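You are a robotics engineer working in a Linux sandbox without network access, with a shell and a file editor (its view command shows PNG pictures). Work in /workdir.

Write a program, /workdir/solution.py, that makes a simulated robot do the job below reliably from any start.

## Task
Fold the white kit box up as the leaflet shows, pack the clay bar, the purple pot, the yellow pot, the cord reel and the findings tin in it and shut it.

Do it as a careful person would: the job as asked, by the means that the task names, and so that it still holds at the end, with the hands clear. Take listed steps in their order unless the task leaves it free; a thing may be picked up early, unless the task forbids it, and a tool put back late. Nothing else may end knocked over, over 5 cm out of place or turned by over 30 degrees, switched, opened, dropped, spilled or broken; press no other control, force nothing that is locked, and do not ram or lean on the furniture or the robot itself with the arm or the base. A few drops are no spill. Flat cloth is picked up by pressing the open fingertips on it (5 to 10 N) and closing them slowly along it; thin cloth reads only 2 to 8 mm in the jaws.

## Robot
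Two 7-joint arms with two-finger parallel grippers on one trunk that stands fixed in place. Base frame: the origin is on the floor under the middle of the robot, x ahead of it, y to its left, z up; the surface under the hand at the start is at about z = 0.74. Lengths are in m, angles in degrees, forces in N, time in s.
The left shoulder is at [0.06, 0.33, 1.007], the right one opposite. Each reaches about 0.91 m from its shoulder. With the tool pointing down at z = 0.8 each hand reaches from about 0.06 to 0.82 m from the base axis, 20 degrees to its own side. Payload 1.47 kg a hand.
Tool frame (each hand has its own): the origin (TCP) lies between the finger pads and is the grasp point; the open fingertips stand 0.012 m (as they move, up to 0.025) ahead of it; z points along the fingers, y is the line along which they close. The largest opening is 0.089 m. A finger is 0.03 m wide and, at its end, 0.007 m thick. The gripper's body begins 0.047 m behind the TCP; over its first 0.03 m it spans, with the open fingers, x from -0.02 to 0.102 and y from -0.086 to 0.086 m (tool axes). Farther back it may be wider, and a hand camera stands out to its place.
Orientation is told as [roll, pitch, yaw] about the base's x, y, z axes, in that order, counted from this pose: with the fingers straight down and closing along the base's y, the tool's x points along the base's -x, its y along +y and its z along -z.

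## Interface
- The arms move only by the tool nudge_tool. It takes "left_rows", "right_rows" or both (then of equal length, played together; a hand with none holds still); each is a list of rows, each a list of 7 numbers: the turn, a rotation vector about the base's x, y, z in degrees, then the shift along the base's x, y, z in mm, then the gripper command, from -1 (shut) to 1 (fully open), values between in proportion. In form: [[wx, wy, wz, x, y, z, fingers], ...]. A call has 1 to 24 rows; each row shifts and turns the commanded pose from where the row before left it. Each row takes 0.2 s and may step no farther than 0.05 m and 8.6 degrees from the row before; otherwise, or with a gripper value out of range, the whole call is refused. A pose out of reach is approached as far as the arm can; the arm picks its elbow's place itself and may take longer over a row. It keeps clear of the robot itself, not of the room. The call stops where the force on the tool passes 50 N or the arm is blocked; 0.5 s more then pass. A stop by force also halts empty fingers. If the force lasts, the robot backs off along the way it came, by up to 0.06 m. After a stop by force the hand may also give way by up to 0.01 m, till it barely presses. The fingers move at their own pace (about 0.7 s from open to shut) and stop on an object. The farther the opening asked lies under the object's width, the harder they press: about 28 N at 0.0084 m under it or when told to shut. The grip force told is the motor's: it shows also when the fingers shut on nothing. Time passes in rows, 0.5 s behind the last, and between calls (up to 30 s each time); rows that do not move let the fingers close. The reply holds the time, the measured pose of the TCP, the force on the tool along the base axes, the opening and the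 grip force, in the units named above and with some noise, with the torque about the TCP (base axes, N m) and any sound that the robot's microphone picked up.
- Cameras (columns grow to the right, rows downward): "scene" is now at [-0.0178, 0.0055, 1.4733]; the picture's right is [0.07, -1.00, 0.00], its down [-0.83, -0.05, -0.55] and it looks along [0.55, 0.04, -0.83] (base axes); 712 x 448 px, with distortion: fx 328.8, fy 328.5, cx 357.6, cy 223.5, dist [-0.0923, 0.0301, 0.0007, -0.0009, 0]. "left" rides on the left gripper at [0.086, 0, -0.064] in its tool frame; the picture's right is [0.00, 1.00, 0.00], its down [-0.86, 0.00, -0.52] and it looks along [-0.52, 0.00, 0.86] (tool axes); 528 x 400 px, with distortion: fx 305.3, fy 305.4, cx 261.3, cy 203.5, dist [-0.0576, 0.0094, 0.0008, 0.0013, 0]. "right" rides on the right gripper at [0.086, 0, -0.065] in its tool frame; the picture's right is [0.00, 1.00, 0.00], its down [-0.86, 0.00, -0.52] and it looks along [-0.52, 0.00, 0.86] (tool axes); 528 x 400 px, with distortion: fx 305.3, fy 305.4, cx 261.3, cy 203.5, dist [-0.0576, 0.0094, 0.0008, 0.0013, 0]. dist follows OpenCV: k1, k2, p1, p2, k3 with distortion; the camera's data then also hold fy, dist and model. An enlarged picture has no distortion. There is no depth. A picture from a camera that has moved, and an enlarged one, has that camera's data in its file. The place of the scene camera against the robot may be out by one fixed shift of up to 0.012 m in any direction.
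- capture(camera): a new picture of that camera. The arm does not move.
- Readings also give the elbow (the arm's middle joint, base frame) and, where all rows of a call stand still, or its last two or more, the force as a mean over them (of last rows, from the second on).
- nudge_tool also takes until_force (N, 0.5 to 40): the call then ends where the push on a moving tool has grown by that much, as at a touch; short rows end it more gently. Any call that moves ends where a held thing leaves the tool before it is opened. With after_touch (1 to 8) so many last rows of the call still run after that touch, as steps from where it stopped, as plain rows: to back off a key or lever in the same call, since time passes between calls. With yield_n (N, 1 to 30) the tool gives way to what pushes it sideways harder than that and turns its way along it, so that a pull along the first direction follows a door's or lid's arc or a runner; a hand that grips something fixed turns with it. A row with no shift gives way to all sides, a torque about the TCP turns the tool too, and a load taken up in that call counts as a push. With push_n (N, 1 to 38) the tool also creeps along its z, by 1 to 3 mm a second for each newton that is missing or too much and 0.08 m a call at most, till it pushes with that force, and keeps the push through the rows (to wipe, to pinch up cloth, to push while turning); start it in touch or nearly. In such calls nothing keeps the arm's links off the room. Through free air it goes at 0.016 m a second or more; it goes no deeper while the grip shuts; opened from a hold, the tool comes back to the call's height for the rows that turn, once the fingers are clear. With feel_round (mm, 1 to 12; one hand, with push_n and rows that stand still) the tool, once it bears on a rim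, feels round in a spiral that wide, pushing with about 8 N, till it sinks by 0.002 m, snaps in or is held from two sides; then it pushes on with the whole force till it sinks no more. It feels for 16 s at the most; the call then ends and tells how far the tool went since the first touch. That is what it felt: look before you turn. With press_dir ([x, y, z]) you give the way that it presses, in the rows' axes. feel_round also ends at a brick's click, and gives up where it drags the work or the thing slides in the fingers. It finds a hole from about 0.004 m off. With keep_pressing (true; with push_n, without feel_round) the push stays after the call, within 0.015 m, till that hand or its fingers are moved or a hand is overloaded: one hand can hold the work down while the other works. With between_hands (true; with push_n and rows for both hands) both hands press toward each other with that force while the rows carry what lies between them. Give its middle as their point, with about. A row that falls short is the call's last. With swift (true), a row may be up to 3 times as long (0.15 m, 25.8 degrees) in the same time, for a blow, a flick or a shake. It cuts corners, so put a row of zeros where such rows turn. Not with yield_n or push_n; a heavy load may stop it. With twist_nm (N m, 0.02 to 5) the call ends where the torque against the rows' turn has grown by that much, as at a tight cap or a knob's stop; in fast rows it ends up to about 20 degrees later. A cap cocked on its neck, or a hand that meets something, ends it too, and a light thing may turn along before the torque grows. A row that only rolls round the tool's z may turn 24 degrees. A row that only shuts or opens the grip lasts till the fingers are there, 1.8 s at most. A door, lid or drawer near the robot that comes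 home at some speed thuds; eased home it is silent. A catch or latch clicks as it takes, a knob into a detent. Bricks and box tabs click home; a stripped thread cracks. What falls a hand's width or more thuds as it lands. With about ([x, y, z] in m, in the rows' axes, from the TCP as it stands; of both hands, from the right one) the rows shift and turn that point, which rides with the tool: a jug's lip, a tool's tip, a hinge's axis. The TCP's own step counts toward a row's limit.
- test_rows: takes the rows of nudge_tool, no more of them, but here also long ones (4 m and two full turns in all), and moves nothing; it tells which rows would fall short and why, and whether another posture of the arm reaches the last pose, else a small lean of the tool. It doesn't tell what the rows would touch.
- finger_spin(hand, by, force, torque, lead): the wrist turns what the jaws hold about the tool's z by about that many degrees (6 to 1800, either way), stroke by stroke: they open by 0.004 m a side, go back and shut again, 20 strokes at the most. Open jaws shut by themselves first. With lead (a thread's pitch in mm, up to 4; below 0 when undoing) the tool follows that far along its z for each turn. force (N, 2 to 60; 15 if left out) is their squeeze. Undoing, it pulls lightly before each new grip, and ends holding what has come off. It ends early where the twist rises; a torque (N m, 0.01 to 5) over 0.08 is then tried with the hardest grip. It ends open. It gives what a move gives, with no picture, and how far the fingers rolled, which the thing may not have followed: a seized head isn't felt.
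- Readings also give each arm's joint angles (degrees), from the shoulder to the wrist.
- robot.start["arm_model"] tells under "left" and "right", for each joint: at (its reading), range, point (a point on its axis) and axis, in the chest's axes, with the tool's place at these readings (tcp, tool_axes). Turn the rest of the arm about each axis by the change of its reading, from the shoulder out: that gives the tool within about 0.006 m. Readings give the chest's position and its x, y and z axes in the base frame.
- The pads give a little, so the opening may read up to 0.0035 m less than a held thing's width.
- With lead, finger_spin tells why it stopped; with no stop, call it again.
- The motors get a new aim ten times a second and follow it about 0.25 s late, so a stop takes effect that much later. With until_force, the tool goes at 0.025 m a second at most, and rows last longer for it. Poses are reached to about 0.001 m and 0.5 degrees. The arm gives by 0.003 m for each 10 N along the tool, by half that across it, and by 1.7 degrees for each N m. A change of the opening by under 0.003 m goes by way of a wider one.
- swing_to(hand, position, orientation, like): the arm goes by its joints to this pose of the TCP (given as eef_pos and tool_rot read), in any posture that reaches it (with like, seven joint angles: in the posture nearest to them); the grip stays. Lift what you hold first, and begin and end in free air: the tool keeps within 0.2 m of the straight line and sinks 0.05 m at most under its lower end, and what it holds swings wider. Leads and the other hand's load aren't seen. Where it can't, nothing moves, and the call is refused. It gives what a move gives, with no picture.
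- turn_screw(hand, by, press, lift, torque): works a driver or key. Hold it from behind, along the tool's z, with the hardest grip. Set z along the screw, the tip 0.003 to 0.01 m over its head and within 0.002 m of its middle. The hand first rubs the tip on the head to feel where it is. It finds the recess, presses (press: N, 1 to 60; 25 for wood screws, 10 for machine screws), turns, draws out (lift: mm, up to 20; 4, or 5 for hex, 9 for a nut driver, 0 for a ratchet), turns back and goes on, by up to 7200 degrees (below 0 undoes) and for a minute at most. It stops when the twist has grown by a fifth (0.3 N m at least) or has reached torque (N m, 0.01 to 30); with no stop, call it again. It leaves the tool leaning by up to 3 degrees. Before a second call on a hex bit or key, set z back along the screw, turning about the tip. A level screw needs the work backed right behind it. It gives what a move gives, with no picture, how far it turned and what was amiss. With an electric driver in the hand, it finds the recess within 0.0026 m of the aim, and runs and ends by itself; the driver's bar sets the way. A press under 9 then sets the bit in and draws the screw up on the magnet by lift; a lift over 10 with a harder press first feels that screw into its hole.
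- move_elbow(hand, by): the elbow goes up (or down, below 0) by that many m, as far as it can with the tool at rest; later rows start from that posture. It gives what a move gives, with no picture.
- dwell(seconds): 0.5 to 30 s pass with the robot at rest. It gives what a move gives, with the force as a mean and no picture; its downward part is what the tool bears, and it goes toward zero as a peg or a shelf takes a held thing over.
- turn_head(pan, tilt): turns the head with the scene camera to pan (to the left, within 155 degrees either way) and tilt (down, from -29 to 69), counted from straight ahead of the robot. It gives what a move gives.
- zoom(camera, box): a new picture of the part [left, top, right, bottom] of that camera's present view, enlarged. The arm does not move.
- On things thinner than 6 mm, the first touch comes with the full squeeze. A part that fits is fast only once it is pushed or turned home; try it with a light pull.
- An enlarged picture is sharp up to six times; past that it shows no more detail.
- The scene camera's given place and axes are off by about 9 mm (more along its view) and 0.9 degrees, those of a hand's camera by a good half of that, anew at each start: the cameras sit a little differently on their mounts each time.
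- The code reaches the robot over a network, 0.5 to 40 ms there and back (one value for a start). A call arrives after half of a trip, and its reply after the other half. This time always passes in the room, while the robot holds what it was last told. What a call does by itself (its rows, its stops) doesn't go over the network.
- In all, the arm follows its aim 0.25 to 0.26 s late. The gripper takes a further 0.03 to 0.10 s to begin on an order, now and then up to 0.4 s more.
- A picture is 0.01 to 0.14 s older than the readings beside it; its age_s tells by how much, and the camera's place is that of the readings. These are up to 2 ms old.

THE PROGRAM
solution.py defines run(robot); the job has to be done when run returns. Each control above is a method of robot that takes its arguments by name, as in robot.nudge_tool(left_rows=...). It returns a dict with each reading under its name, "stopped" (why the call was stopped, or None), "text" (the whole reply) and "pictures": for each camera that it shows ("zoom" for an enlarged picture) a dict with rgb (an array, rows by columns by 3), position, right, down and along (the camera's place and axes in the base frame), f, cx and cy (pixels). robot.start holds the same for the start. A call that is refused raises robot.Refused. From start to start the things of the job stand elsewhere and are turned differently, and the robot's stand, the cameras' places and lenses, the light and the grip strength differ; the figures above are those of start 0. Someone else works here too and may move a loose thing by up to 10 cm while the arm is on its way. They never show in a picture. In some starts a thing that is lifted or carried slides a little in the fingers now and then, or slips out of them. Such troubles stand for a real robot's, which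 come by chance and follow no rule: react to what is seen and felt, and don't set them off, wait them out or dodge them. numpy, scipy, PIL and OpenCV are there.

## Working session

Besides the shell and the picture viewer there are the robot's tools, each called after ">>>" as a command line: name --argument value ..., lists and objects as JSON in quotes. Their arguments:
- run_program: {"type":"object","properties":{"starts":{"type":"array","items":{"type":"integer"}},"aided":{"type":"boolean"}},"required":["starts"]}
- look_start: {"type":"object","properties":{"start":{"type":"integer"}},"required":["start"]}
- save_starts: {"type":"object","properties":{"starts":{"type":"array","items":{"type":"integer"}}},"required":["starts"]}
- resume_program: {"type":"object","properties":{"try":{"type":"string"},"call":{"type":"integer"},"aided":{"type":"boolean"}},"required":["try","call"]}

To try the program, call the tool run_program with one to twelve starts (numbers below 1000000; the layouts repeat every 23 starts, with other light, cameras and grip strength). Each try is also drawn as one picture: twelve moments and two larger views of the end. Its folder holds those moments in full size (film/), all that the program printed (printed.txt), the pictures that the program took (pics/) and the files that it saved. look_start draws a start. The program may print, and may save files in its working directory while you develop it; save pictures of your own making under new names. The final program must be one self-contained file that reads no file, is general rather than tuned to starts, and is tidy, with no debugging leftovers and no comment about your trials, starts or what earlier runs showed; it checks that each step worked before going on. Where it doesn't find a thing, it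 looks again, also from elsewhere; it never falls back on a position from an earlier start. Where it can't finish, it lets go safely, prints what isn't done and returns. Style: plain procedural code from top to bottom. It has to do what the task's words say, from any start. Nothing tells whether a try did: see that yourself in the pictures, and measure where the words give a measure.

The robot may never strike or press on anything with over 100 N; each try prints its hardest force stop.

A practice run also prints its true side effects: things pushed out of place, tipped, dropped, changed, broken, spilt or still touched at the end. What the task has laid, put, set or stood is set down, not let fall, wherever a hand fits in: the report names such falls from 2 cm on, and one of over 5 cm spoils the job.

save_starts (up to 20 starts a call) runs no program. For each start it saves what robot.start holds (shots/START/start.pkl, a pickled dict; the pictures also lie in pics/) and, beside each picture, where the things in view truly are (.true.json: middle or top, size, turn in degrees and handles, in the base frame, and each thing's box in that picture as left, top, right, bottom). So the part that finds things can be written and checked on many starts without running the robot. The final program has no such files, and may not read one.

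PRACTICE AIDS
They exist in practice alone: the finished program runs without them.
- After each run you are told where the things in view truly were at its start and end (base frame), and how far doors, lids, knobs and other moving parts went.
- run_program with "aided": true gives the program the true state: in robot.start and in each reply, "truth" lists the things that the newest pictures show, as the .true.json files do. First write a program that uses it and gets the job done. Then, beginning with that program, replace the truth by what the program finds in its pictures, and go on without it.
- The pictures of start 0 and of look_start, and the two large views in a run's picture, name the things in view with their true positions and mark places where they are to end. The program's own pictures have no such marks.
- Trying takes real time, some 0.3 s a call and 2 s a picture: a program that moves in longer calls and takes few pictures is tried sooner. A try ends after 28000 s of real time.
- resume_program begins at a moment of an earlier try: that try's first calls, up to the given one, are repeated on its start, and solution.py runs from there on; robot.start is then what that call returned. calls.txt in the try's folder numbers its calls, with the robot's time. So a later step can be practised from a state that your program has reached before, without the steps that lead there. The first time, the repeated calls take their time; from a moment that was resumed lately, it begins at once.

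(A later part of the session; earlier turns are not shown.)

```bash
cd /workdir; cat steps2.py; cat main.py; cat tools/cam.py tools/lg.sh tools/last.sh tools/mont.py
```

```text
def raise_edge(h,edge,out,o,r,F,angles=(28,55)):
    out=np.array(out,float)
    for attempt in range(3):
        to_edge(h,edge,out,o,F); a0=0; ok=True
        for a in angles:
            A=np.linspace(a0,a,int((a-a0)/7)+1); m=(a+a0)/2
            rows=[[0,0,0,*W(r*(out*(cosd(q)-cosd(p))+Z*(sind(q)-sind(p)))),-1] for p,q in zip(A,A[1:])]
            call(f'arc{a}',[h],**{h+'_rows':rows},push_n=F,press_dir=W(-out*cosd(m)-Z*sind(m))); a0=a
            if np.linalg.norm(force(h))<2.5: ok=False; break
        p=pose(h)[0]
        go(h,(p+(0,0,15),),((*(np.array(edge)+out[:2]*18),p[2]+15),),tag='off')
        if ok: return
    raise SystemExit
def fold_over(h,hinge,out,r,top,dw,a0=25):
    out=np.array(out,float); H=np.array([*hinge,1.5]); way=[(H+out*(r+18)+Z*3,)]
    for a in (30,45,60,75,90): way.append((H+out*(r*cosd(a)+14)+Z*max(3,r*sind(a)-20),))
    for a in np.linspace(100,top,4):
        q=r-13; way.append((H+out*(q*cosd(a)+1.5*sind(a)+12.5)+Z*(q*sind(a)-1.5*cosd(a)-8),))
    go(h,*way,step=12,tag='fold')
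    wait(dw,hands=[h])
    go(h,way[5],(way[4][0]+out*20+50*Z,),step=20,tag='off')
def side(s):
    h=HAND[s]
    raise_edge(h,(0,s*138.2),(0,s,0),(0,),49.2,14)
    fold_over(h,(0,s*89),(0,s,0),49.2,127,8)
def ear(s,e,dw=0.5):
    h=HAND[s]
    P=lambda x,y,z=24:((e*x,s*y,z),)
    over(h,P(120,132,10)[0],(0,0,s*15),tag='ear')
    go(h,*[P(*q) for q in ((120,95,10),(120,78,11),(114,64,15),(102,53,21),(85,48),(68,46),(50,52),(40,62),(36,72))],step=10,tag='e')
    wait(dw,hands=[h])
    go(h,P(42,58),P(45,70,80),step=20,tag='eoff')
def restand(s):
    h=HAND[s]
    over(h,(0,s*140,15),(0,))
    go(h,((0,s*115,20),),((0,s*102,24),),step=10,tag='re'); wait(4,hands=[h])
    go(h,((0,s*135,24),),((0,s*140,80),),tag='reoff')
def front():
    h='right'
    hold('left',50,15,(0,15,0))
    P=lambda x,z:((x,0,z),)
    raise_edge(h,(-179.5,0),(-1,0,0),(90,),52,8,(28,55,62))
    go(h,((-205,0,50),(0,-15,0)),P(-205,6),P(-190,6),tag='back')
    way=[(-175,15)]+[(-76.6-95*cosd(a)-9.3,1.5+95*sind(a)-25.3) for a in (32,42,52)]+[(-76.6-77*cosd(a)-16,1.5+77*sind(a)-4) for a in (58,70,82,92)]
    go(h,*[P(x,z) for x,z in way],step=10,tag='up'); wait(4,hands=[h])
    go(h,P(-130,72),((-175,0,55),(90,0,0)),tag='rel')
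    mark('up')
def clamp(g=0.6,F=9,x=74):
    h='left'
    rel(h,(0,0,40),2)
    over(h,(x,0,55),(0,),g,z=90)
    rel(h,(0,0,-27),14,until_force=9,tag='ears')
    rel(h,(0,0,0),5,push_n=F,keep_pressing=True,press_dir=[0,0,-1],tag='press'); frame()
def roll():
    h='right'
    Y=-20; o=(90,0,-15)
    P=lambda x,z,l=0:((x,Y,z+4),(90,l,-15))
    go(h,*[P(x,z) for x,z in ((-170,58),(-140,58),(-120,68),(-100,74),(-80,74))],step=10,tag='up')
    go(h,*[P(x,z) for x,z in ((-66,72),(-56,66),(-50,58),(-46,50),(-42,43),(-40,36),(-41,29),(-43,22),(-44,17))],step=8,tag='roll')
    wait(6,hands=[h])
    go(h,P(-36,24),P(-33,40),P(-38,60),P(-50,90),step=10,tag='rel'); wait(2); cap(h); mark('rolled')
def pinch():
    h='right'; Y=-20
    P=lambda x,z,l=0:((x,Y,z+4),(90,l,-15))
    go(h,(*P(-68,90,-25),0.25),P(-68,90,-25),P(-68,90,-25),tag='open')
    for x,z,l in ((-68,55,-25),(-68,45,-25),(-69,38,-22),(-70,31,-17),(-71,25,-10),(-72,20,-5),(-73,14,0)):
        go(h,P(x,z,l),step=8,tag=f'f{x},{z}')
    cap(h)
    for g in (-0.1,-0.3,-0.5,-0.7,-1): go(h,(*P(-73,14),g),P(-73,14),P(-73,14),tag=f'g{g}')
    cap(h)
    rel(h,(0,0,0),3,g=-0.3,tag='open')
    go(h,P(-73,80),tag='out'); rel('left',(0,0,60),3,tag='out')
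    cap(h)
def flatten(h,hinge,out,r,top,dw):
    out=np.array(out,float); H=np.array([*hinge,1.5]); way=[(H+out*(r+18)+Z*3,)]
    for a in (30,45,60,75,90): way.append((H+out*(r*cosd(a)+14)+Z*max(3,r*sind(a)-20),))
    for a in np.linspace(100,top,6):
        q=r-13; way.append((H+out*(q*cosd(a)+1.5*sind(a)+np.interp(a,[130,160],[12.5,6]))+Z*(q*sind(a)-1.5*cosd(a)-np.interp(a,[130,160],[8,0])),))
    go(h,*way[:-3],step=12,tag='fold')
    for w in way[-3:]:
        r_=go(h,w,step=12,tag='fold',until_force=15)
        if r_['stopped']: break
    wait(dw,hands=[h])
    go(h,way[8],way[5],(way[4][0]+out*20+50*Z,),step=20,tag='off')
def press_flat(h,hinge,out,r,dw,F=15):
    out=np.array(out,float); H=np.array([*hinge,1.5]); way=[(H+out*(r+18)+Z*3,)]
    for a in (30,45,60,75,90): way.append((H+out*(r*cosd(a)+14)+Z*max(3,r*sind(a)-20),))
    q=r-13
    for a,dx,dz in ((105,12.5,8),(120,12,6),(135,8,2),(150,4,0),(160,2,0)): way.append((H+out*(q*cosd(a)+1.5*sind(a)+dx)+Z*(q*sind(a)-1.5*cosd(a)-dz),))
    go(h,*way,step=12,tag='fold')
    rel(h,(0,0,0),12,push_n=F,press_dir=[0,0,-1],tag='flat')
    wait(dw,hands=[h])
    go(h,way[9],way[8],way[5],(way[4][0]+out*20+50*Z,),step=20,tag='off')
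def lid_up():
    h='right'
    hold('left',-35,30,(0,0,10))
    over(h,(210,-82,70),(0,15,0),-0.3); go(h,((205,-83,14),))
    rel(h,(0,0,0),1,g=-1,tag='pinch')
    v=pose(h)[0]-(76.6,0,1.5)
    go(h,*[((76.6+v[0]*cosd(a)-v[2]*sind(a),v[1],1.5+v[0]*sind(a)+v[2]*cosd(a)),(0,15-a*0.6,0)) for a in (10,20,30,40,50,60,70,76)],step=10,tag='up')
    wait(8)
    go(h,((115,-85,123),),step=10,tag='back'); rel(h,(0,0,0),3,g=-0.3,tag='open'); rel(h,(-10,0,80),3,tag='off'); away(-1,170,200); wait(1); snap((100,0,50),150)
def shut():
    h='right'
    rel('left',(0,0,80),3); go('left',((-110,10,110),(180,-25,15)),((-110,0,38),)); rel('left',(20,0,0),8,until_force=1,tag='stop'); frame()
    go(h,((260,-170,200),(90,0,-10),-1),((260,0,200),),((260,0,90),),tag='behind')
    P=lambda x,z:((x,0,z),)
    go(h,*[P(76.6+191*cosd(a)+13,191*sind(a)-22) for a in (40,50,60,70,80,90)],step=15,tag='up'); snap((100,0,50),150)
    for a in (100,110,120,130,140,150,160,165,170,175,180):
        q=np.interp(a,[90,140],[120,100])
        go(h,P(76.6+q*cosd(a)+1.5*sind(a)+np.interp(a,[100,120],[11,6]),50.7+q*sind(a)-1.5*cosd(a)),step=15,tag=f'lid{a}',until_force=12)
        if a in (120,140,160): snap((0,0,50),130)
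    rel(h,(0,0,0),8,push_n=15,press_dir=[0,0,-1],tag='press'); wait(5); rel(h,(0,0,60),6,tag='off'); rel('left',(-20,0,60),2); away(1); away(-1); wait(10); snap((0,0,50),130)
def run(robot):
    init(robot)
    move(left=((0,200,250),(0,),-1),right=((0,-150,300),(0,),-1))
    snap()
    hold('left',0,60); side(-1)
    away(1); hold('right',0,-60); side(1)
    mark('sides')
    ear(1,-1); ear(1,1)
    away(1); snap(); away(-1,150); hold('left',0,60)
    ear(-1,-1); ear(-1,1)
    away(-1,150); away(1)
    snap(); mark('ears')
    front()
import json, cv2, numpy as np
def load(p):
    c=json.load(open(p.replace('.png','.json'))); c['rgb']=cv2.imread(p)[:,:,::-1]
    return c
def proj(c,P):
    P=np.asarray(P,float); d=P-np.array(c['position'])
    z=d@np.array(c['along']); x=d@np.array(c['right'])/z; y=d@np.array(c['down'])/z
    if 'dist' in c:
        k1,k2,p1,p2,k3=c['dist']; r2=x*x+y*y; s=1+k1*r2+k2*r2*r2+k3*r2**3
        x,y=x*s+2*p1*x*y+p2*(r2+2*x*x), y*s+p1*(r2+2*y*y)+2*p2*x*y
    return np.stack([c['f']*x+c['cx'],c.get('fy',c['f'])*y+c['cy']],-1)
def ortho(c,o,yaw,xr,yr,res,z):
    X=np.arange(xr[0],xr[1],res); Y=np.arange(yr[1],yr[0],-res)
    X,Y=np.meshgrid(X,Y); a=np.radians(yaw)
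    P=np.stack([o[0]+X*np.cos(a)-Y*np.sin(a),o[1]+X*np.sin(a)+Y*np.cos(a),X*0+z],-1)
    uv=proj(c,P).astype(np.float32)
    return cv2.remap(np.ascontiguousarray(c['rgb'][:,:,::-1]),uv[...,0],uv[...,1],cv2.INTER_CUBIC)
#!/bin/bash
# usage: lg.sh [L|R|-] [regex]  : last log, dropping one hand's readings
d=$(/workdir/tools/last.sh)
case $1 in L) f='s/R\[[^]]*\] f\[[^]]*\]//';; R) f='s/L\[[^]]*\] f\[[^]]*\]//';; *) f='';; esac
grep -E "${2:-.}" $d/log.txt | sed -e "$f" -e 's/| stops so far.*//' -e 's/ t0$//'
#!/bin/bash
d=$(ls -d /workdir/runs/* | tail -${1:-1} | head -1); echo $d
import sys, cv2, numpy as np
def mont(paths, out, cols=3, scale=1.0, labels=None):
    ims=[cv2.imread(p) if isinstance(p,str) else p for p in paths]
    ims=[cv2.resize(i,None,fx=scale,fy=scale,interpolation=cv2.INTER_AREA if scale<1 else cv2.INTER_CUBIC) for i in ims]
    h=max(i.shape[0] for i in ims); w=max(i.shape[1] for i in ims)
    rows=(len(ims)+cols-1)//cols
    M=np.zeros((rows*h,cols*w,3),np.uint8)
    for k,i in enumerate(ims):
        r,c=divmod(k,cols); M[r*h:r*h+i.shape[0],c*w:c*w+i.shape[1]]=i
        lab=labels[k] if labels else (paths[k][-28:] if isinstance(paths[k],str) else str(k))
        cv2.putText(M,lab,(c*w+3,r*h+14),0,0.45,(0,255,255),1)
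    cv2.imwrite(out,M)
if __name__=='__main__':
    mont(sys.argv[4:],sys.argv[1],int(sys.argv[2]),float(sys.argv[3]))
```

```bash
cd /workdir; tail -40 solution.py | sed -n '/^def run/,$p'; for d in runs/035_start1 runs/036_start1 runs/04[0-4]_start1; do echo == $d; ls $d | head; done; ls shots/0 shots/0/pics; cat tools/lay2.py
```

```text
def run(robot):
    init(robot); snap((0,0,50),130); frame(); h='right'; show('s')
    rel('left',(-12,0,0),1)
    go(h,((5,0,83),(90,0,-10)),((46,0,68),),step=8,tag='slide'); snap((0,0,50),130); frame()
    go('left',((-105,0,64),(180,-25,15)),((-86,0,64),),step=8,tag='at')
    for k in range(4): rel('left',(2.5,0,0),1,tag='push'); show('',['right'])
    snap((0,0,50),130)
    for k in range(4):
        call('both',['left','right'],left_rows=[[0,0,0,*W((-.4,0,-1.6)),-1]],right_rows=[[0,0,0,*W((-.2,0,-1.5)),-1]])
    snap((0,0,50),130); mark('in')
    rel('left',(-25,0,10),2,tag='back')
    rel(h,(0,0,0),12,push_n=14,press_dir=[0,0,-1],tag='press'); snap((0,0,50),130)
    away(1); wait(10); rel(h,(0,0,15),3,tag='off'); wait(2); rel(h,(20,0,120),6,tag='off')
    away(-1); snap((0,0,50),130); wait(1); wait(30); snap((0,0,50),130)
== runs/035_start1
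calls.txt
film
film.png
log.txt
pics
printed.txt
solution.py
== runs/036_start1
calls.txt
film
film.png
log.txt
pics
printed.txt
solution.py
== runs/040_start1
calls.txt
film
film.png
log.txt
pics
printed.txt
solution.py
== runs/041_start1
calls.txt
film
film.png
log.txt
pics
printed.txt
solution.py
== runs/042_start1
calls.txt
film
film.png
log.txt
pics
printed.txt
solution.py
== runs/043_start1
calls.txt
film
film.png
log.txt
pics
printed.txt
solution.py
== runs/044_start1
calls.txt
film
film.png
log.txt
pics
printed.txt
solution.py
shots/0:
pics
start.pkl

shots/0/pics:
000_left.json
000_left.png
000_left.true.json
000_right.json
000_right.png
000_right.true.json
000_scene.json
000_scene.png
000_scene.true.json
import sys; sys.path.insert(0,'tools')
from cam import *; from mont import mont
import pickle
ims=[];labs=[];L={}
for n in range(23):
    c=load(f'shots/{n}/pics/000_scene.png'); T={}
    for cam in ('left','right','scene'):
        for t in json.load(open(f'shots/{n}/pics/000_{cam}.true.json'))['things']: T[t['name']]=t
    s=pickle.load(open(f'shots/{n}/start.pkl','rb'))
    L[n]=T
    res=0.0036
    im=ortho(c,(0,0),90*0,(0.0,1.05),(-0.62,0.55),res,0.742)
    for sg in (1,-1):
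        cv2.circle(im,(int(0.06/res),int((0.55-0.33*sg)/res)),int(0.70/res),(0,0,255) if sg<0 else (255,0,0),1)
    im=cv2.rotate(im,cv2.ROTATE_90_COUNTERCLOCKWISE)
    lf=T.get('leaflet')
    b=T['white kit box']
    print(n,b['centre'][:2],b['yaw']+90,b['foot_top_z'][0],lf and (lf['centre'][:2],lf['yaw']),s['chest position'],s['head pan, tilt'],[k for k in ('clay bar','purple pot','yellow pot','cord reel','findings tin') if k not in T])
    ims.append(im); labs.append(f"{n}")
mont(ims,'view/a.png',6,1.0,labs)
```

```bash
cd /workdir; for d in runs/03[4-6]_start1; do echo == $d; cut -c1-170 $d/log.txt | sed -e 's/| stops so far.*//' | head -70; done
```

```text
== runs/034_start1
[250] s: L[67. 14.8 6. ] f[-13.5 2.6 33.6] R[-52.2 -18.9 73. ] f[0.5 0.3 0.6] LS88 RS88 LF90 RF90 LB79 RB86 FW90 WT70 IW107 box[0 0 1] y-94 t0
[251] over: R[-71.7 -20.6 78.8] f[-0.3 -0. 0.1] w31 LS78 RS78 LF86 RF86 FW54 WT45 IW62 
[252] in: R[-64.5 -18.2 57.8] f[-0.2 0.1 2.4] w36 LS82 RS82 LF97 RF95 FW48 WT57 IW58 box[3 0 1] y-94 t0 STOP stopped in row 2 (right hand): the force on the tool passed i
== runs/035_start1
[244] s: L[66.7 14.8 6.2] f[-19.2 1.6 36.4] R[-55.4 -18.5 17.8] f[28. 5.9 -7.9] LS88 RS88 LF90 RF90 LB79 RB86 FW90 WT69 IW110 box[0 0 2] y-95 t0
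[245] down: R[-56.4 -18.4 16.5] f[25.9 5. -6.7] 
[89.9, 69.4, 110.2]
[246] down: R[-56.4 -18.4 16.5] f[26.6 3.9 -2.9] 
[89.9, 69.4, 110.1]
[247] down: R[-56.5 -18.4 16.5] f[26.3 2.9 1. ] 
[89.9, 69.6, 110.0]
[248] down: R[-56.6 -18.4 16.4] f[27.7 2.5 2.9] 
[89.8, 70.0, 109.6]
[249] down: R[-56.6 -18.3 16.3] f[26.7 0.4 7.5] WT71 IW108 
[89.8, 71.2, 108.5]
[250] down: R[-56.7 -18.2 16.1] f[27.3 -0.8 9.8] WT73 IW107 
[89.7, 72.9, 106.9]
[251] down: R[-56.7 -18. 16.2] f[26.1 -0.8 14.2] WT75 IW105 
[89.7, 75.1, 104.9]
[252] down: R[-56.9 -18. 15.7] f[26. -4.7 19.4] WT79 IW102 
[89.5, 78.6, 101.5]
[253] off: R[-56.9 -17.7 14.3] f[4.2 -1.1 12.1] WT80 IW100 | heard: click, click
[255] off: R[-58.4 -17.6 77.1] f[0.2 -0.9 0.5] 
[260] wait: box[2 0 1] y-95 t0
== runs/036_start1
[260] s: L[69.1 14.1 6. ] f[-10.9 -1.6 32.4] R[-60. -18. 77.4] f[0.4 -0.2 0.2] LS89 RS89 LF90 RF90 LB79 RB86 FW90 WT80 IW100 box[0 0 1] y-95 t0
[271] t: R[-74.9 -0. 53.5] f[-0.4 -0.2 0.7] STOP touch
[273] seat: R[-72.4 1.4 51.9] f[-5.3 -10.3 31.8] LF91 RF91 FW91 WT88 IW92 box[1 2 1] y-95 t0
[274] up: R[-75.2 -1.2 66.1] f[-0.1 -0.3 -0.4] LF90 RF90 FW89 
[280] pinch: R[-74.3 -0.9 24.9] f[0.1 -0.3 -0.4] w10 IW93 
[282] drag: R[-178.3 -0.8 24.7] f[0.7 -0. 0.6] w10 box[-104 0 2] y-95 t0
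[293] touch: L[205.3 45.6 3.4] f[-0.2 0.4 -0.5] WT86 STOP touch
[295] press: L[207.4 44.6 2.8] f[-8.9 4.8 24.9] 
MARK held 294.8
[300] down: R[209.8 -136.9 0.5] f[0.1 0.1 -0.4] STOP touch
[302] edge: R[212.3 -130.9 0.4] f[-3. -14.5 7.9] box[1 -1 2] y-95 t0
[304] arc28: R[213. -126.1 17.5] f[1.2 -13.4 2.4] RW25 
[306] arc55: R[214. -105.9 36.9] f[-1.9 -9.2 10.1] RW65 
[307] off: R[207.2 -138.3 47.5] f[-0.3 0.5 0.7] RW30 
[311] fold: R[210.7 -80.9 18. ] f[0.3 -2.8 3.2] RW126 
[312] fold: R[210.8 -75.2 14.6] f[1.7 -5.6 1.7] RW139 
[312] fold: R[208.9 -60.2 13.8] f[-0.8 -4.1 2.3] RW159 
[313] fold: R[209.1 -58.2 7.2] f[-3.2 -1.6 4.9] RW172 
[317] wait: R[209.2 -58.3 7.2] f[-2.6 -1.5 4.9] 
[319] off: R[208.7 -131.6 68.3] f[-0.3 0.4 -0.7] RW99 
[326] wait: 
[331] touch: R[204.6 -34.4 3.4] f[-0.1 -0. 1.5] STOP touch
[333] press: R[206.5 -33. 2.8] f[-8. -6.3 24.8] box[4 1 2] y-95 t0
[337] down: L[210.5 135.7 0.7] f[0.8 0.6 0.3] STOP touch
[340] edge: L[211.9 131.4 0.4] f[-2.6 13.4 5.9] 
[342] arc28: L[212.3 125.5 19.6] f[0.1 13.8 3.1] LW29 
[343] arc55: L[212.4 104.3 38.5] f[-3.3 7.1 9. ] LW70 
[344] off: L[207.9 138.7 48. ] f[-0.5 0.2 0.4] LW32 
[348] fold: L[211.1 81.7 18.4] f[-0.3 2.9 3.1] LW127 
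[349] fold: L[210.7 73. 15.4] f[-0.4 4.4 1.8] LW144 
[350] fold: L[210.8 65.7 13.5] f[-0.5 8.7 4.4] LW156 
[351] fold: L[212.3 64.4 14.3] f[-0.3 1.5 3.2] STOP touch
[355] wait: L[212.5 64.6 14.4] f[-1.7 2.4 3.9] LW155 
[357] off: L[209. 129.6 69.8] f[0.1 -0.1 -0.6] LW89 
[364] wait: 
[368] touch: L[164.9 40.3 3.4] f[-0.9 -0.6 1.2] box[2 0 2] y-95 t0 STOP touch
[370] press: L[167.6 39.5 2.9] f[-8.4 5.9 24.6] box[4 -1 2] y-95 t0
[375] down: R[316.9 -34.8 3.2] f[0.1 0.1 -0.7] STOP touch
[379] edge: R[310.9 -41.1 3.9] f[10.8 -2.2 0. ] FL1 box[-2 4 2] y-97 t0
[381] arc28: R[303.2 -41.9 24.3] f[10.3 -3.6 2. ] FL32 
[382] arc55: R[287.7 -41.2 38.1] f[7.8 -5.3 6.7] FL62 
[383] off: R[317.2 -29.1 47.3] f[0.7 0.1 -0.1] FL29 
[387] fold: R[266.2 -34.6 19. ] f[2.7 0.6 2.7] FL118 
[388] fold: R[262.4 -35. 18.3] f[11. 1.6 6.1] FL125 
[389] fold: R[255.9 -36. 18.9] f[21.2 3.4 10.8] FL135 
[390] fold: R[254.7 -33.4 16.2] f[24.2 3.4 24.5] FL144 
[394] wait: R[254.5 -33.2 15.9] f[23.7 1.5 24.3] FL146 
[396] off: R[289.7 -36.5 44.3] f[-1.1 0.2 -0.5] FL83 
[409] wait: 
```

View /workdir/start0/pics/000_scene.png

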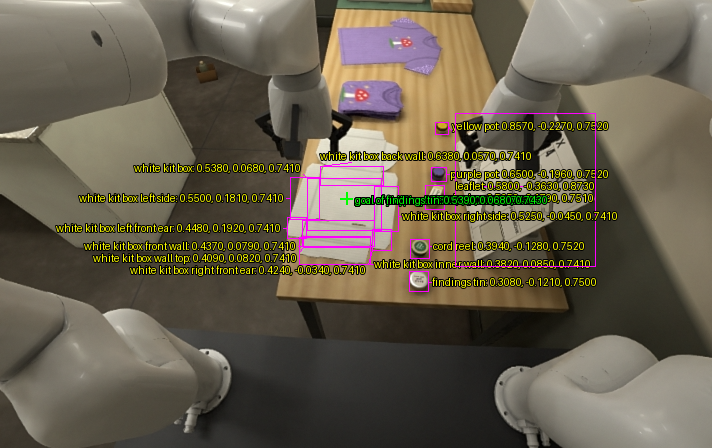

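```bash
cd /workdir; python3 tools/lay2.py; cat shots/0/pics/000_scene.true.json | head -c 5000
```

```text
0 [0.538, 0.068] -6.0 0.74 ([0.58, -0.363], 180.0) [-0.0001, -0.0001, 1.007] [3.7, 56.4] []
1 [0.452, 0.022] -3.0 0.74 ([0.61, -0.359], -180.0) [-0.0001, 0.0001, 1.007] [0.9, 51.9] []
2 [0.459, 0.03] 33.0 0.74 ([0.607, -0.358], -178.0) [0.0001, -0.0, 1.0072] [3.8, 54.4] []
3 [0.494, 0.012] 4.0 0.74 ([0.532, -0.338], 178.0) [-0.0002, 0.0001, 1.0071] [-1.6, 52.7] []
4 [0.555, 0.126] 45.0 0.74 None [0.0, 0.0001, 1.0068] [-2.7, 48.3] []
5 [0.504, 0.029] 25.0 0.74 ([0.626, -0.36], 179.0) [-0.0, 0.0001, 1.007] [-3.0, 50.7] []
6 [0.456, 0.035] -11.0 0.74 ([0.622, -0.361], 180.0) [0.0001, 0.0, 1.0072] [-11.8, 53.1] []
7 [0.479, 0.027] 10.0 0.74 ([0.573, -0.344], 179.0) [0.0, -0.0, 1.007] [-8.2, 51.7] []
8 [0.484, 0.059] 1.0 0.74 ([0.608, -0.355], -179.0) [-0.0001, 0.0001, 1.0067] [-10.2, 50.5] []
9 [0.583, 0.093] 65.0 0.74 None [0.0002, 0.0001, 1.007] [0.7, 48.8] []
10 [0.495, 0.039] 24.0 0.74 ([0.584, -0.366], -180.0) [-0.0001, 0.0, 1.0069] [-14.4, 54.4] []
11 [0.558, 0.17] 67.0 0.74 None [-0.0001, -0.0, 1.0069] [12.9, 48.4] []
12 [0.521, 0.164] 45.0 0.74 None [-0.0001, 0.0001, 1.0069] [-2.4, 52.4] []
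13 [0.514, 0.043] 36.0 0.74 ([0.656, -0.364], 180.0) [0.0001, 0.0001, 1.0071] [-12.4, 52.7] []
14 [0.471, 0.044] 3.0 0.74 ([0.602, -0.361], -180.0) [-0.0002, 0.0001, 1.007] [-7.2, 52.4] []
15 [0.562, 0.052] -25.0 0.74 ([0.583, -0.355], -179.0) [0.0, 0.0001, 1.007] [-8.5, 50.5] []
16 [0.551, 0.012] 9.0 0.74 ([0.615, -0.358], 179.0) [-0.0, 0.0, 1.0069] [-0.9, 51.2] []
17 [0.608, 0.191] 64.0 0.74 None [0.0001, -0.0001, 1.007] [14.7, 37.7] []
18 [0.546, 0.019] 63.0 0.74 None [-0.0001, 0.0001, 1.0069] [-4.7, 50.0] []
19 [0.568, 0.067] -12.0 0.74 ([0.61, -0.358], -180.0) [-0.0001, -0.0002, 1.0069] [4.2, 49.1] []
20 [0.512, 0.057] 13.0 0.74 ([0.6, -0.347], -180.0) [-0.0002, -0.0001, 1.0069] [-11.0, 50.7] []
21 [0.556, -0.033] 59.0 0.74 None [-0.0001, -0.0002, 1.007] [-4.2, 49.0] []
22 [0.534, -0.288] 10.0 0.74 ([0.543, -0.665], -179.0) [0.0001, -0.0, 1.007] [-48.7, 42.3] []
{"time_s": 0.0, "things": [{"name": "white kit box", "centre": [0.538, 0.068, 0.741], "size": [0.178, 0.153, 0.003], "yaw": -96.0, "tilt": 0, "foot_top_z": [0.74, 0.743], "box": [307, 178, 381, 230]}, {"name": "clay bar", "centre": [0.565, -0.179, 0.751], "size": [0.07, 0.028, 0.022], "yaw": 156.0, "tilt": 0, "foot_top_z": [0.74, 0.762], "box": [425, 185, 444, 209]}, {"name": "white kit box inside", "top": [0.539, 0.068, 0.743], "size": [0.151, 0.116], "yaw": -96.0}, {"name": "purple pot", "centre": [0.65, -0.196, 0.752], "size": [0.039, 0.039, 0.025], "yaw": 101.0, "tilt": 0, "foot_top_z": [0.74, 0.765], "box": [431, 167, 446, 181]}, {"name": "yellow pot", "centre": [0.857, -0.227, 0.752], "size": [0.039, 0.039, 0.025], "yaw": -34.0, "tilt": 0, "foot_top_z": [0.74, 0.765], "box": [435, 122, 448, 134]}, {"name": "cord reel", "centre": [0.394, -0.128, 0.752], "size": [0.04, 0.04, 0.024], "yaw": -37.0, "tilt":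 0, "foot_top_z": [0.74, 0.764], "box": [410, 239, 429, 258]}, {"name": "findings tin", "centre": [0.308, -0.121, 0.75], "size": [0.044, 0.044, 0.02], "yaw": 87.0, "tilt": 0, "foot_top_z": [0.74, 0.76], "box": [409, 271, 428, 291]}, {"name": "white kit box front wall", "centre": [0.437, 0.079, 0.741], "moves": "turns", "axis": [0.11, 0.99, 0.0], "pivot": [0.461, 0.076, 0.741], "now": -0.0, "shut_open": [90.0, 0.0], "box": [302, 220, 374, 246]}, {"name": "white kit box wall top", "centre": [0.409, 0.082, 0.741], "moves": "turns", "axis": [0.11, 0.99, 0.0], "pivot": [0.413, 0.082, 0.741], "now": -0.0, "shut_open": [90.0, 0.0], "box": [303, 236, 370, 247]}, {"name": "white kit box left front ear", "centre": [0.448, 0.192, 0.741], "handles": [[0.424, 0.185, 0.741]], "moves": "turns", "axis": [0.11, 0.99, 0.0], "pivot": [0.477, 0.19, 0.741], "now": -0.0, "shut_open": [90.0, 0.0], "box": [287, 217, 306, 238]}, {"name": "white kit box inner wall", "centre": [0.382, 0.085, 0.741], "handles": [[0.366, 0.087, 0.741]], "moves": "turns", "axis": [0.11, 0.99, 0.0], "pivot": [0.406, 0.082, 0.741], "now": 0.0, "shut_open": [90.0, 0.0], "box": [299, 237, 370, 264]}, {"name": "white kit box left side", "centre": [0.55, 0.181, 0.741], "moves": "turns", "axis": [0.99, -0.11, 0.0], "pivot": [0.547, 0.157, 0.741], "now": 0.0, "shut_open": [90.0, 0.0], "box": [290, 177, 319, 219]}, {"name": "leaflet", "centre": [0.58, -0.363, 0.873], "size": [0.42, 0.193, 0.265], "yaw": 180.0, "tilt": 0, "foot_top_z": [0.74, 1.005], "box": [455, 113, 595, 266]}, {"name": "white kit box right front ear", "centre": [0.424, -0.034, 0.741], "handles": [[0.401, -0.027, 0.741]], "moves": "turns", "axis": [0.11, 0.99, 0.0], "pivot": [0.453, -0.037, 0.741], "now": -0.0, "shut_open": [90.0, 0.0], "box": [372, 229, 391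, 250]}, {"name": "white kit box right side", "centre": [0.525, -0.045, 0.741], "moves": "turns", "axis": [-0.99, 0.11, 0.0], "pivot": [0.528, -0.02, 0.741], "now": 0.0, "shut_open": [90.0, 0.0], "box": [374, 186, 398, 231]}, {"name": "white kit box back wall", "centre": [0.638, 0.057, 0.741], "moves": "turns", "axis": [-0.11, -0.99, 0.0], "pivot": [0.614, 0.06, 0.741], "now": -0.0, "shut_open": [90.0, 0.0], "box": [320, 166, 383, 185]}]}
```

View /workdir/view/a.png

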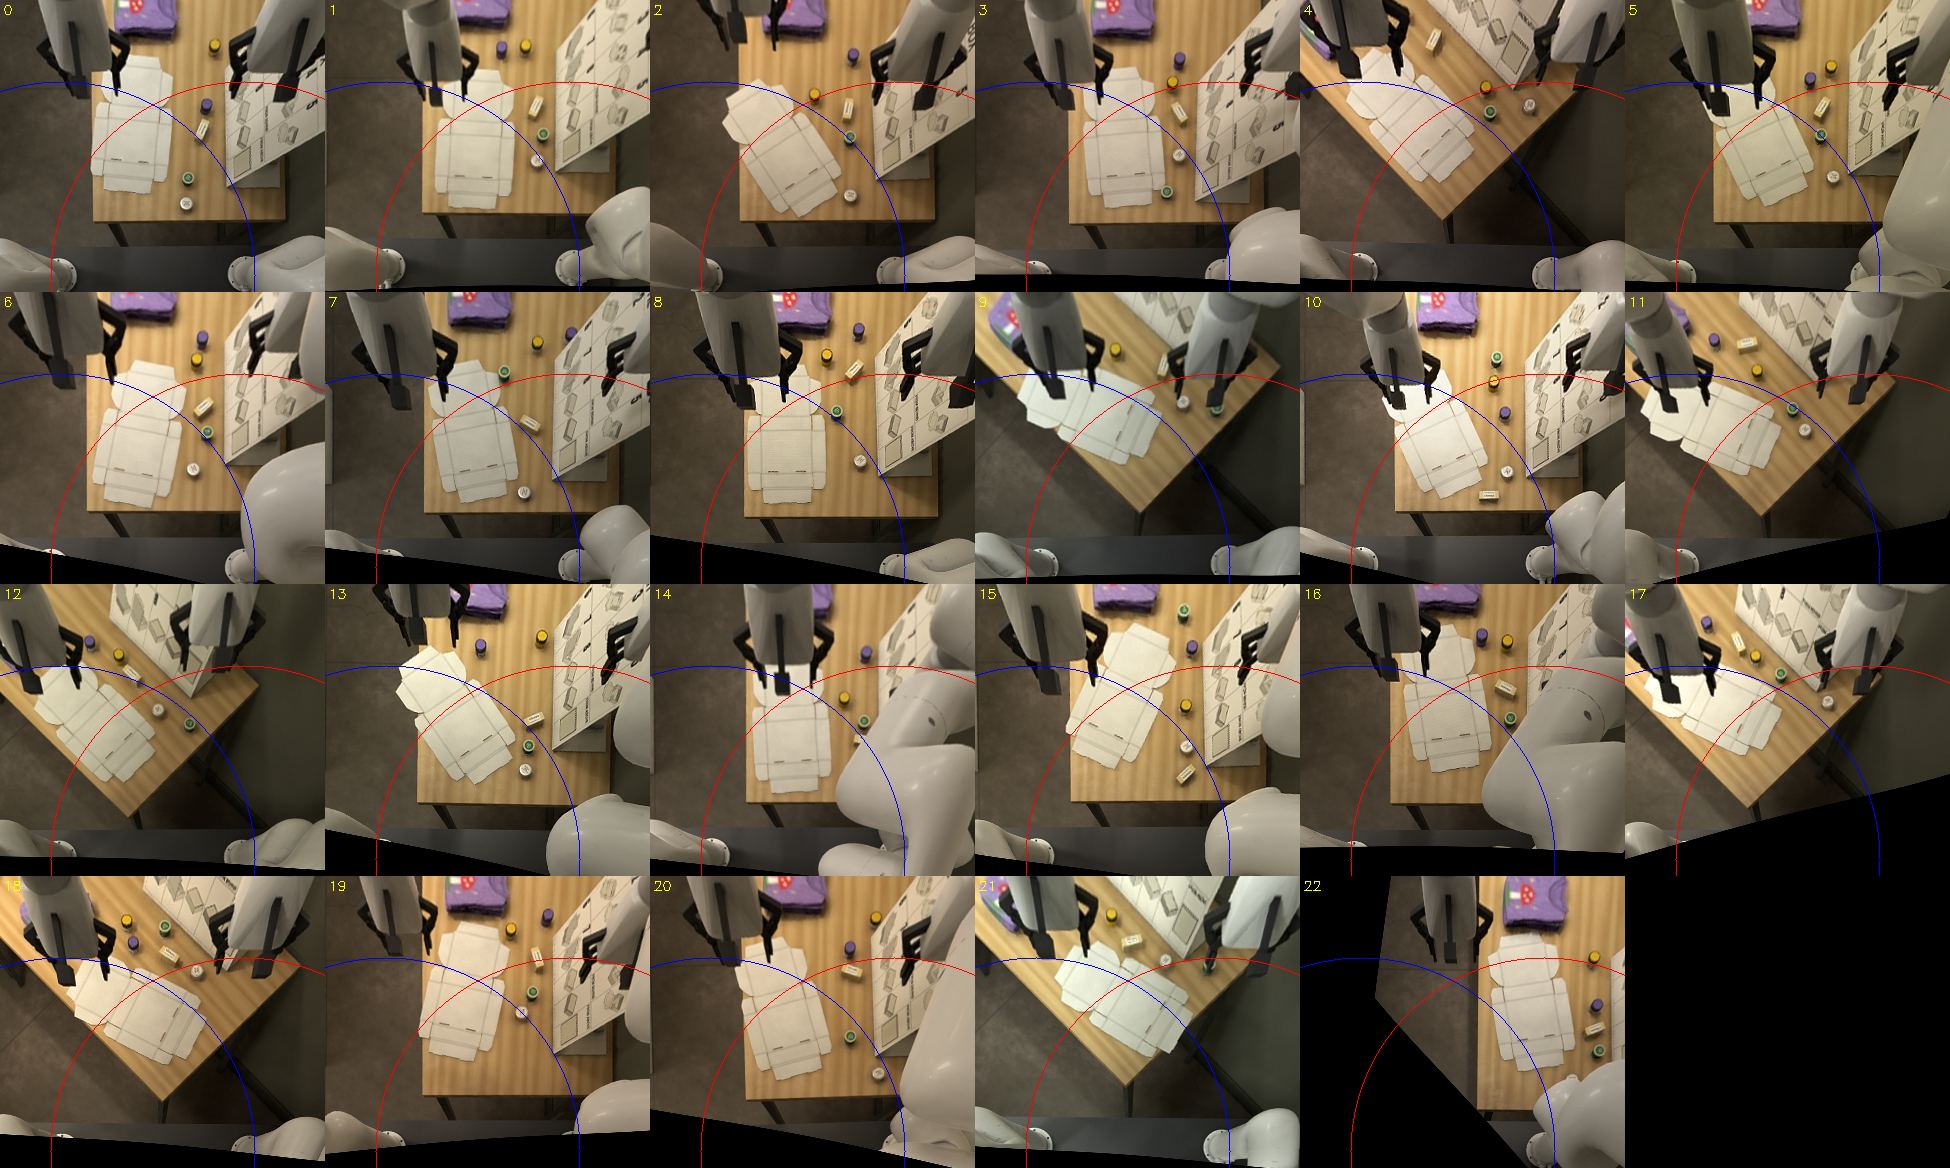

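```bash
cd /workdir; for n in 027 030 031 032 033 035; do d=runs/${n}_start1; echo == $d; sed -n '/^def run/,$p' $d/solution.py; done; for n in 027 030; do cut -c1-150 runs/${n}_start1/log.txt | sed -e 's/| stops so far.*//' | tail -14; done
```

```text
== runs/027_start1
def run(robot):
    init(robot); snap()
    hold('left',0,60); restand(-1); away(1); hold('right',0,-60); restand(1); away(-1,150)
    front(); clamp(); roll()
== runs/030_start1
def run(robot):
    init(robot); snap()
    clamp(); roll(); pinch()
== runs/031_start1
def run(robot):
    init(robot); snap(); h='right'
    rel('left',(0,0,45),3,tag='up'); rel('left',(0,0,0),4,g=-1); show()
    hold('left',50,15,(0,15,0),F=35); show()
    for k in range(9):
        rel(h,(-3,0,0.7),2,tag='push')
    cap(h)
    rel(h,(20,0,0),3,tag='off'); rel(h,(0,0,70),3,tag='off'); cap(h)
== runs/032_start1
def run(robot):
    init(robot); snap(); h='right'
    rel('left',(0,0,45),3,tag='up'); rel('left',(0,0,0),4,g=-1)
    hold('left',50,15,(0,15,0),F=35); show()
    rel(h,(0,0,14-pose(h)[0][2]),2,tag='lower')
    for k in range(14):
        r=rel(h,(-3,0,0.3),2,tag='push')
        if 'click' in r['text'] or force(h)[0]>32: break
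    cap(h)
    rel(h,(20,0,0),3,tag='off'); rel(h,(0,0,70),3,tag='off'); cap(h)
== runs/033_start1
def run(robot):
    init(robot); snap(); h='right'; show('s')
    for k in range(6):
        r=rel(h,(0,0,-2),2,tag='down',push_n=20,press_dir=W((-1,0,0)))
        if 'click' in r['text']: break
    cap(h)
    rel(h,(20,0,0),3,tag='off'); rel(h,(0,0,70),3,tag='off'); cap(h)
== runs/035_start1
def run(robot):
    init(robot); snap(); h='right'; show('s')
    for k in range(8):
        r=rel(h,(0,0,-2),2,tag='down',push_n=28,press_dir=W((-1,0,0))); N=S['now']; print([N[k]['now'] for k in ('front wall','wall top','inner wall')])
        if 'click' in r['text']: break
    cap(h)
    rel(h,(20,0,8),3,tag='off'); rel(h,(0,0,70),3,tag='off'); wait(5); cap(h)
[184] arc55: R[-160. -1. 42.4] f[-7.2 -1.2 3.7] FW2 WT28 IW21 box[6 -1 1] y-93 t0
[185] arc62: R[-153.3 -0.9 46.3] f[-5.4 0.7 3.5] FW1 WT38 
[186] off: R[-195. -0.9 61.7] f[-0.5 0.2 -0.3] WT13 IW5 
[190] back: R[-187.5 0.5 4.6] f[1.7 0.2 0.9] 
[195] up: R[-91.1 1.3 77.2] f[-1.7 -0.7 2.8] FW65 WT36 IW17 
[199] wait: R[-91. 1.4 77.3] f[-2.7 -0.7 3.2] 
[202] rel: R[-175.3 -0.8 53.5] f[-0. 0.5 -0.6] FW35 WT17 IW7 
MARK up 202.5
[207] ears: L[68.3 -1.2 25.4] f[0.5 -1.2 8. ] w90 LS89 RS92 RF88 LB85 RB87 box[5 1 1] y-93 t0
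[209] press: L[69.3 1.2 13.6] f[-0.1 0.9 9.7] w92 LS92 LB84 RB86 
[212] f-140,58: R[-141.2 -0.3 58.3] f[-0.3 0.1 0.5] LB83 RB84 FW45 WT20 IW9 
[213] f-120,68: R[-120.5 -0.6 67.5] f[-1.4 -0.1 0.4] FW56 WT23 IW10 
[214] f-100,74: R[-99.5 1.1 73.9] f[-1.9 -0.2 0.2] FW70 BW1 box[0 0 3] y-93 t1
[215] f-80,76: R[-90.2 0.5 74.4] f[-1.3 1.4 0.6] RF89 FW77 | right hand out of reach, approached as far as the arm can: row 2 (row 2: the arm would me
[217] up: R[-80.1 -20.5 77.1] f[-1.3 0. 1.5] RF89 RB88 FW82 WT26 IW11 
[221] roll: R[-39.2 -18.6 26. ] f[3.3 1. 4.7] LB88 RB92 FW89 WT85 IW66 box[5 -1 1] y-92 t0
[228] wait: R[-40.4 -18.8 24.1] f[1.8 0.6 3.9] WT89 
[231] rel: R[-53.4 -20.7 90.5] f[0.3 -0.8 0.4] FW50 WT51 IW37 
[233] wait: 
MARK rolled 233.2
[235] open: R[-68.6 -20. 95.2] f[0.9 0. 0.2] w55 
[237] f-68,55: R[-70.4 -19.2 59.7] f[-5.5 -0.8 6.8] w56 FW42 WT78 IW44 
[238] f-68,45: R[-67.7 -19.7 49.8] f[-2.7 1.4 4.1] w57 LB94 RB100 FW44 IW43 box[12 -1 1] y-91 t0
[239] f-69,38: R[-69.2 -18.2 42.5] f[-2.9 2.4 4.9] w58 FW45 
[240] f-70,31: R[-68.4 -18.7 39.3] f[-1.1 4.4 7.7] w59 RB101 
[241] f-71,25: R[-69.6 -20.2 28.9] f[1.2 5. 8.2] w59 LB90 RB99 WT76 IW45 box[9 -5 1] y-89 t0
[242] f-72,20: R[-71.9 -21.2 25. ] f[-0.7 4.5 9.6] w59 LB89 FW44 
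[243] f-73,14: R[-74.7 -23. 16.2] f[-1.6 -2.1 2.9] w59 LB88 RB98 box[8 -7 1] y-88 t0 STOP stopped in row 2 (right hand): the held thing left the tool;
```

```bash
cd /workdir; for n in 031 032 033; do echo == $n; cut -c1-160 runs/${n}_start1/log.txt | sed -e 's/| stops so far.*//' | head -16; done; head -3 runs/035_start1/calls.txt; sed -n '100,132p' runs/035_start1/calls.txt | cut -c1-150
```

```text
== 031
[222] up: L[67.8 -0.9 68.3] f[1. 0.4 0.9] w74 LS88 RS88 LF89 RF89 LB78 RB85 FW88 WT82 IW59 box[-14 1 1] y-92 t0
[224] : L[68. -0.9 59.8] f[-0.2 0.6 0.2] R[-49.3 -17.5 21.6] f[1.5 -0.5 2.8] 
[228] touch: L[50.7 15.7 7.2] f[-0.6 -0. 1. ] IW57 box[-16 0 1] y-92 t0 STOP touch
[230] press: L[53.1 14. 6.2] f[-13.8 8.3 35.3] IW58 box[-14 0 1] y-93 t0
[230] : L[66.9 15.4 6.2] f[-13.9 8.1 35.3] R[-35. -17.9 22.1] f[2.6 0. 1.2] 
[231] push: R[-37.9 -17.9 22.8] f[3.1 0.3 0.4] IW60 
[232] push: R[-40.1 -18. 23.4] f[3.7 -0.6 1.7] IW63 
[233] push: R[-42.3 -18.2 24.7] f[4.8 1.1 1.2] IW65 
[234] push: R[-43.4 -18. 25.4] f[7.4 0.3 0.1] IW66 
[235] push: R[-46.4 -18.1 25.8] f[7.3 -0.4 0.2] IW72 
[236] push: R[-49.1 -17.9 26. ] f[8.3 0.7 -1.2] IW78 
[236] push: R[-50.9 -18.3 27. ] f[10.2 0.9 -3. ] FW89 IW83 
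[237] push: R[-51. -18.4 27.3] f[14.5 0.4 -4.1] IW84 
[238] push: R[-51. -18. 28.2] f[17.2 0.6 -4. ] WT81 IW86 
[239] off: R[-43. -16.9 27.7] f[0.4 0.4 0.9] FW88 WT76 IW69 
[240] off: R[-43.9 -17.6 97.6] f[0.4 -0.4 -0.4] LS73 RS74 RF86 FW50 WT47 IW46 
== 032
[222] up: L[68. -0.9 68.8] f[1.1 0.3 0.9] w74 RS88 LF89 RF89 LB79 RB86 FW88 WT82 IW59 box[-14 1 1] y-92 t0
[228] touch: L[51.8 15.4 7. ] f[-0.3 0.6 0.7] IW57 STOP touch
[231] press: L[53.5 13.9 6. ] f[-13.2 8.2 34.5] 
[231] : L[67.5 14.5 6. ] f[-13.2 8.1 34.5] R[-34.8 -17.5 22.3] f[3.8 -0.2 0.9] 
[232] lower: R[-35.3 -16.6 16.1] f[0.8 -0.1 3.8] IW64 
[232] push: R[-36.7 -16.8 15.1] f[3.2 1. 0.4] WT83 IW66 box[1 -1 1] y-93 t0
[233] push: R[-39.9 -17.7 13.8] f[4.2 0.2 -0.3] IW71 
[234] push: R[-42.3 -17.9 14. ] f[5.3 -1. -0.8] WT84 IW75 
[235] push: R[-45.3 -17.7 14. ] f[5. -0.5 -1.6] FW89 IW80 
[236] push: R[-46. -17.6 15. ] f[7.5 -0.6 -1.8] IW81 
[237] push: R[-45.9 -17.8 17. ] f[11.6 1.6 -2. ] WT83 IW83 BW1 box[1 -1 3] y-93 t1
[238] push: R[-47.3 -17.8 16.7] f[13.4 -0. -2.7] WT79 IW89 
[239] push: R[-48.9 -17.7 16.7] f[15.3 -0.8 -2.9] WT75 IW95 
[240] push: R[-51.2 -17.1 17.5] f[17.1 1.3 -4. ] WT71 IW103 
[241] push: R[-53.6 -16.3 18.1] f[20.3 2.9 -5.2] IW105 
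[242] push: R[-55.3 -16.2 17.8] f[20.8 2. -6.4] FW90 IW106 box[-1 -1 3] y-94 t1
== 033
[242] s: L[66.8 15.2 6. ] f[-15.3 3.9 34.9] R[-53.7 -17.4 17.9] f[21.2 4.3 -5.2] LS88 RS88 LF90 RF90 LB79 RB86 FW90 WT70 IW106 BW1 box[0 0 3] y-94 t1
[243] down: R[-54.7 -17.1 15.9] f[19.5 4. -5.9] IW107 
[244] down: R[-55. -17.2 15.5] f[19. 2.6 -1. ] BW0 box[-1 0 1] y-94 t0
[244] down: R[-55.1 -17.1 15.5] f[16.3 1. 4.6] 
[245] down: R[-55.1 -17.1 15.5] f[19.1 -0.4 6.7] 
[246] down: R[-55.1 -17.1 15.5] f[17.2 -1. 11.5] 
[247] down: R[-55.2 -17.1 15.5] f[18.4 -2.3 15.1] 
[248] off: R[-50. -17.4 7.9] f[2.2 0.5 9. ] 
[250] off: R[-52.4 -18.7 72.8] f[-0.3 0.2 -0.1] 
1 5.2 s nudge_tool
2 5.2 s capture
3 5.3 s zoom
100 211.7 s nudge_tool
101 213.2 s nudge_tool
102 216.9 s nudge_tool
103 221.3 s nudge_tool
104 221.3 s capture
105 221.3 s zoom
106 222.5 s nudge_tool
107 224.4 s nudge_tool
108 227.1 s nudge_tool
109 228.4 s nudge_tool
110 230.6 s nudge_tool
111 231.5 s nudge_tool
112 232.4 s nudge_tool
113 233.3 s nudge_tool
114 234.2 s nudge_tool
115 235.2 s nudge_tool
116 236.1 s nudge_tool
117 237.0 s nudge_tool
118 237.9 s nudge_tool
119 238.9 s nudge_tool
120 239.8 s nudge_tool
121 240.7 s nudge_tool
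122 241.6 s nudge_tool
123 242.5 s nudge_tool
124 243.5 s nudge_tool
125 244.4 s nudge_tool
126 244.4 s capture
127 244.5 s zoom
128 245.4 s nudge_tool
129 246.3 s nudge_tool
130 247.3 s nudge_tool
131 248.2 s nudge_tool
132 249.1 s nudge_tool
```

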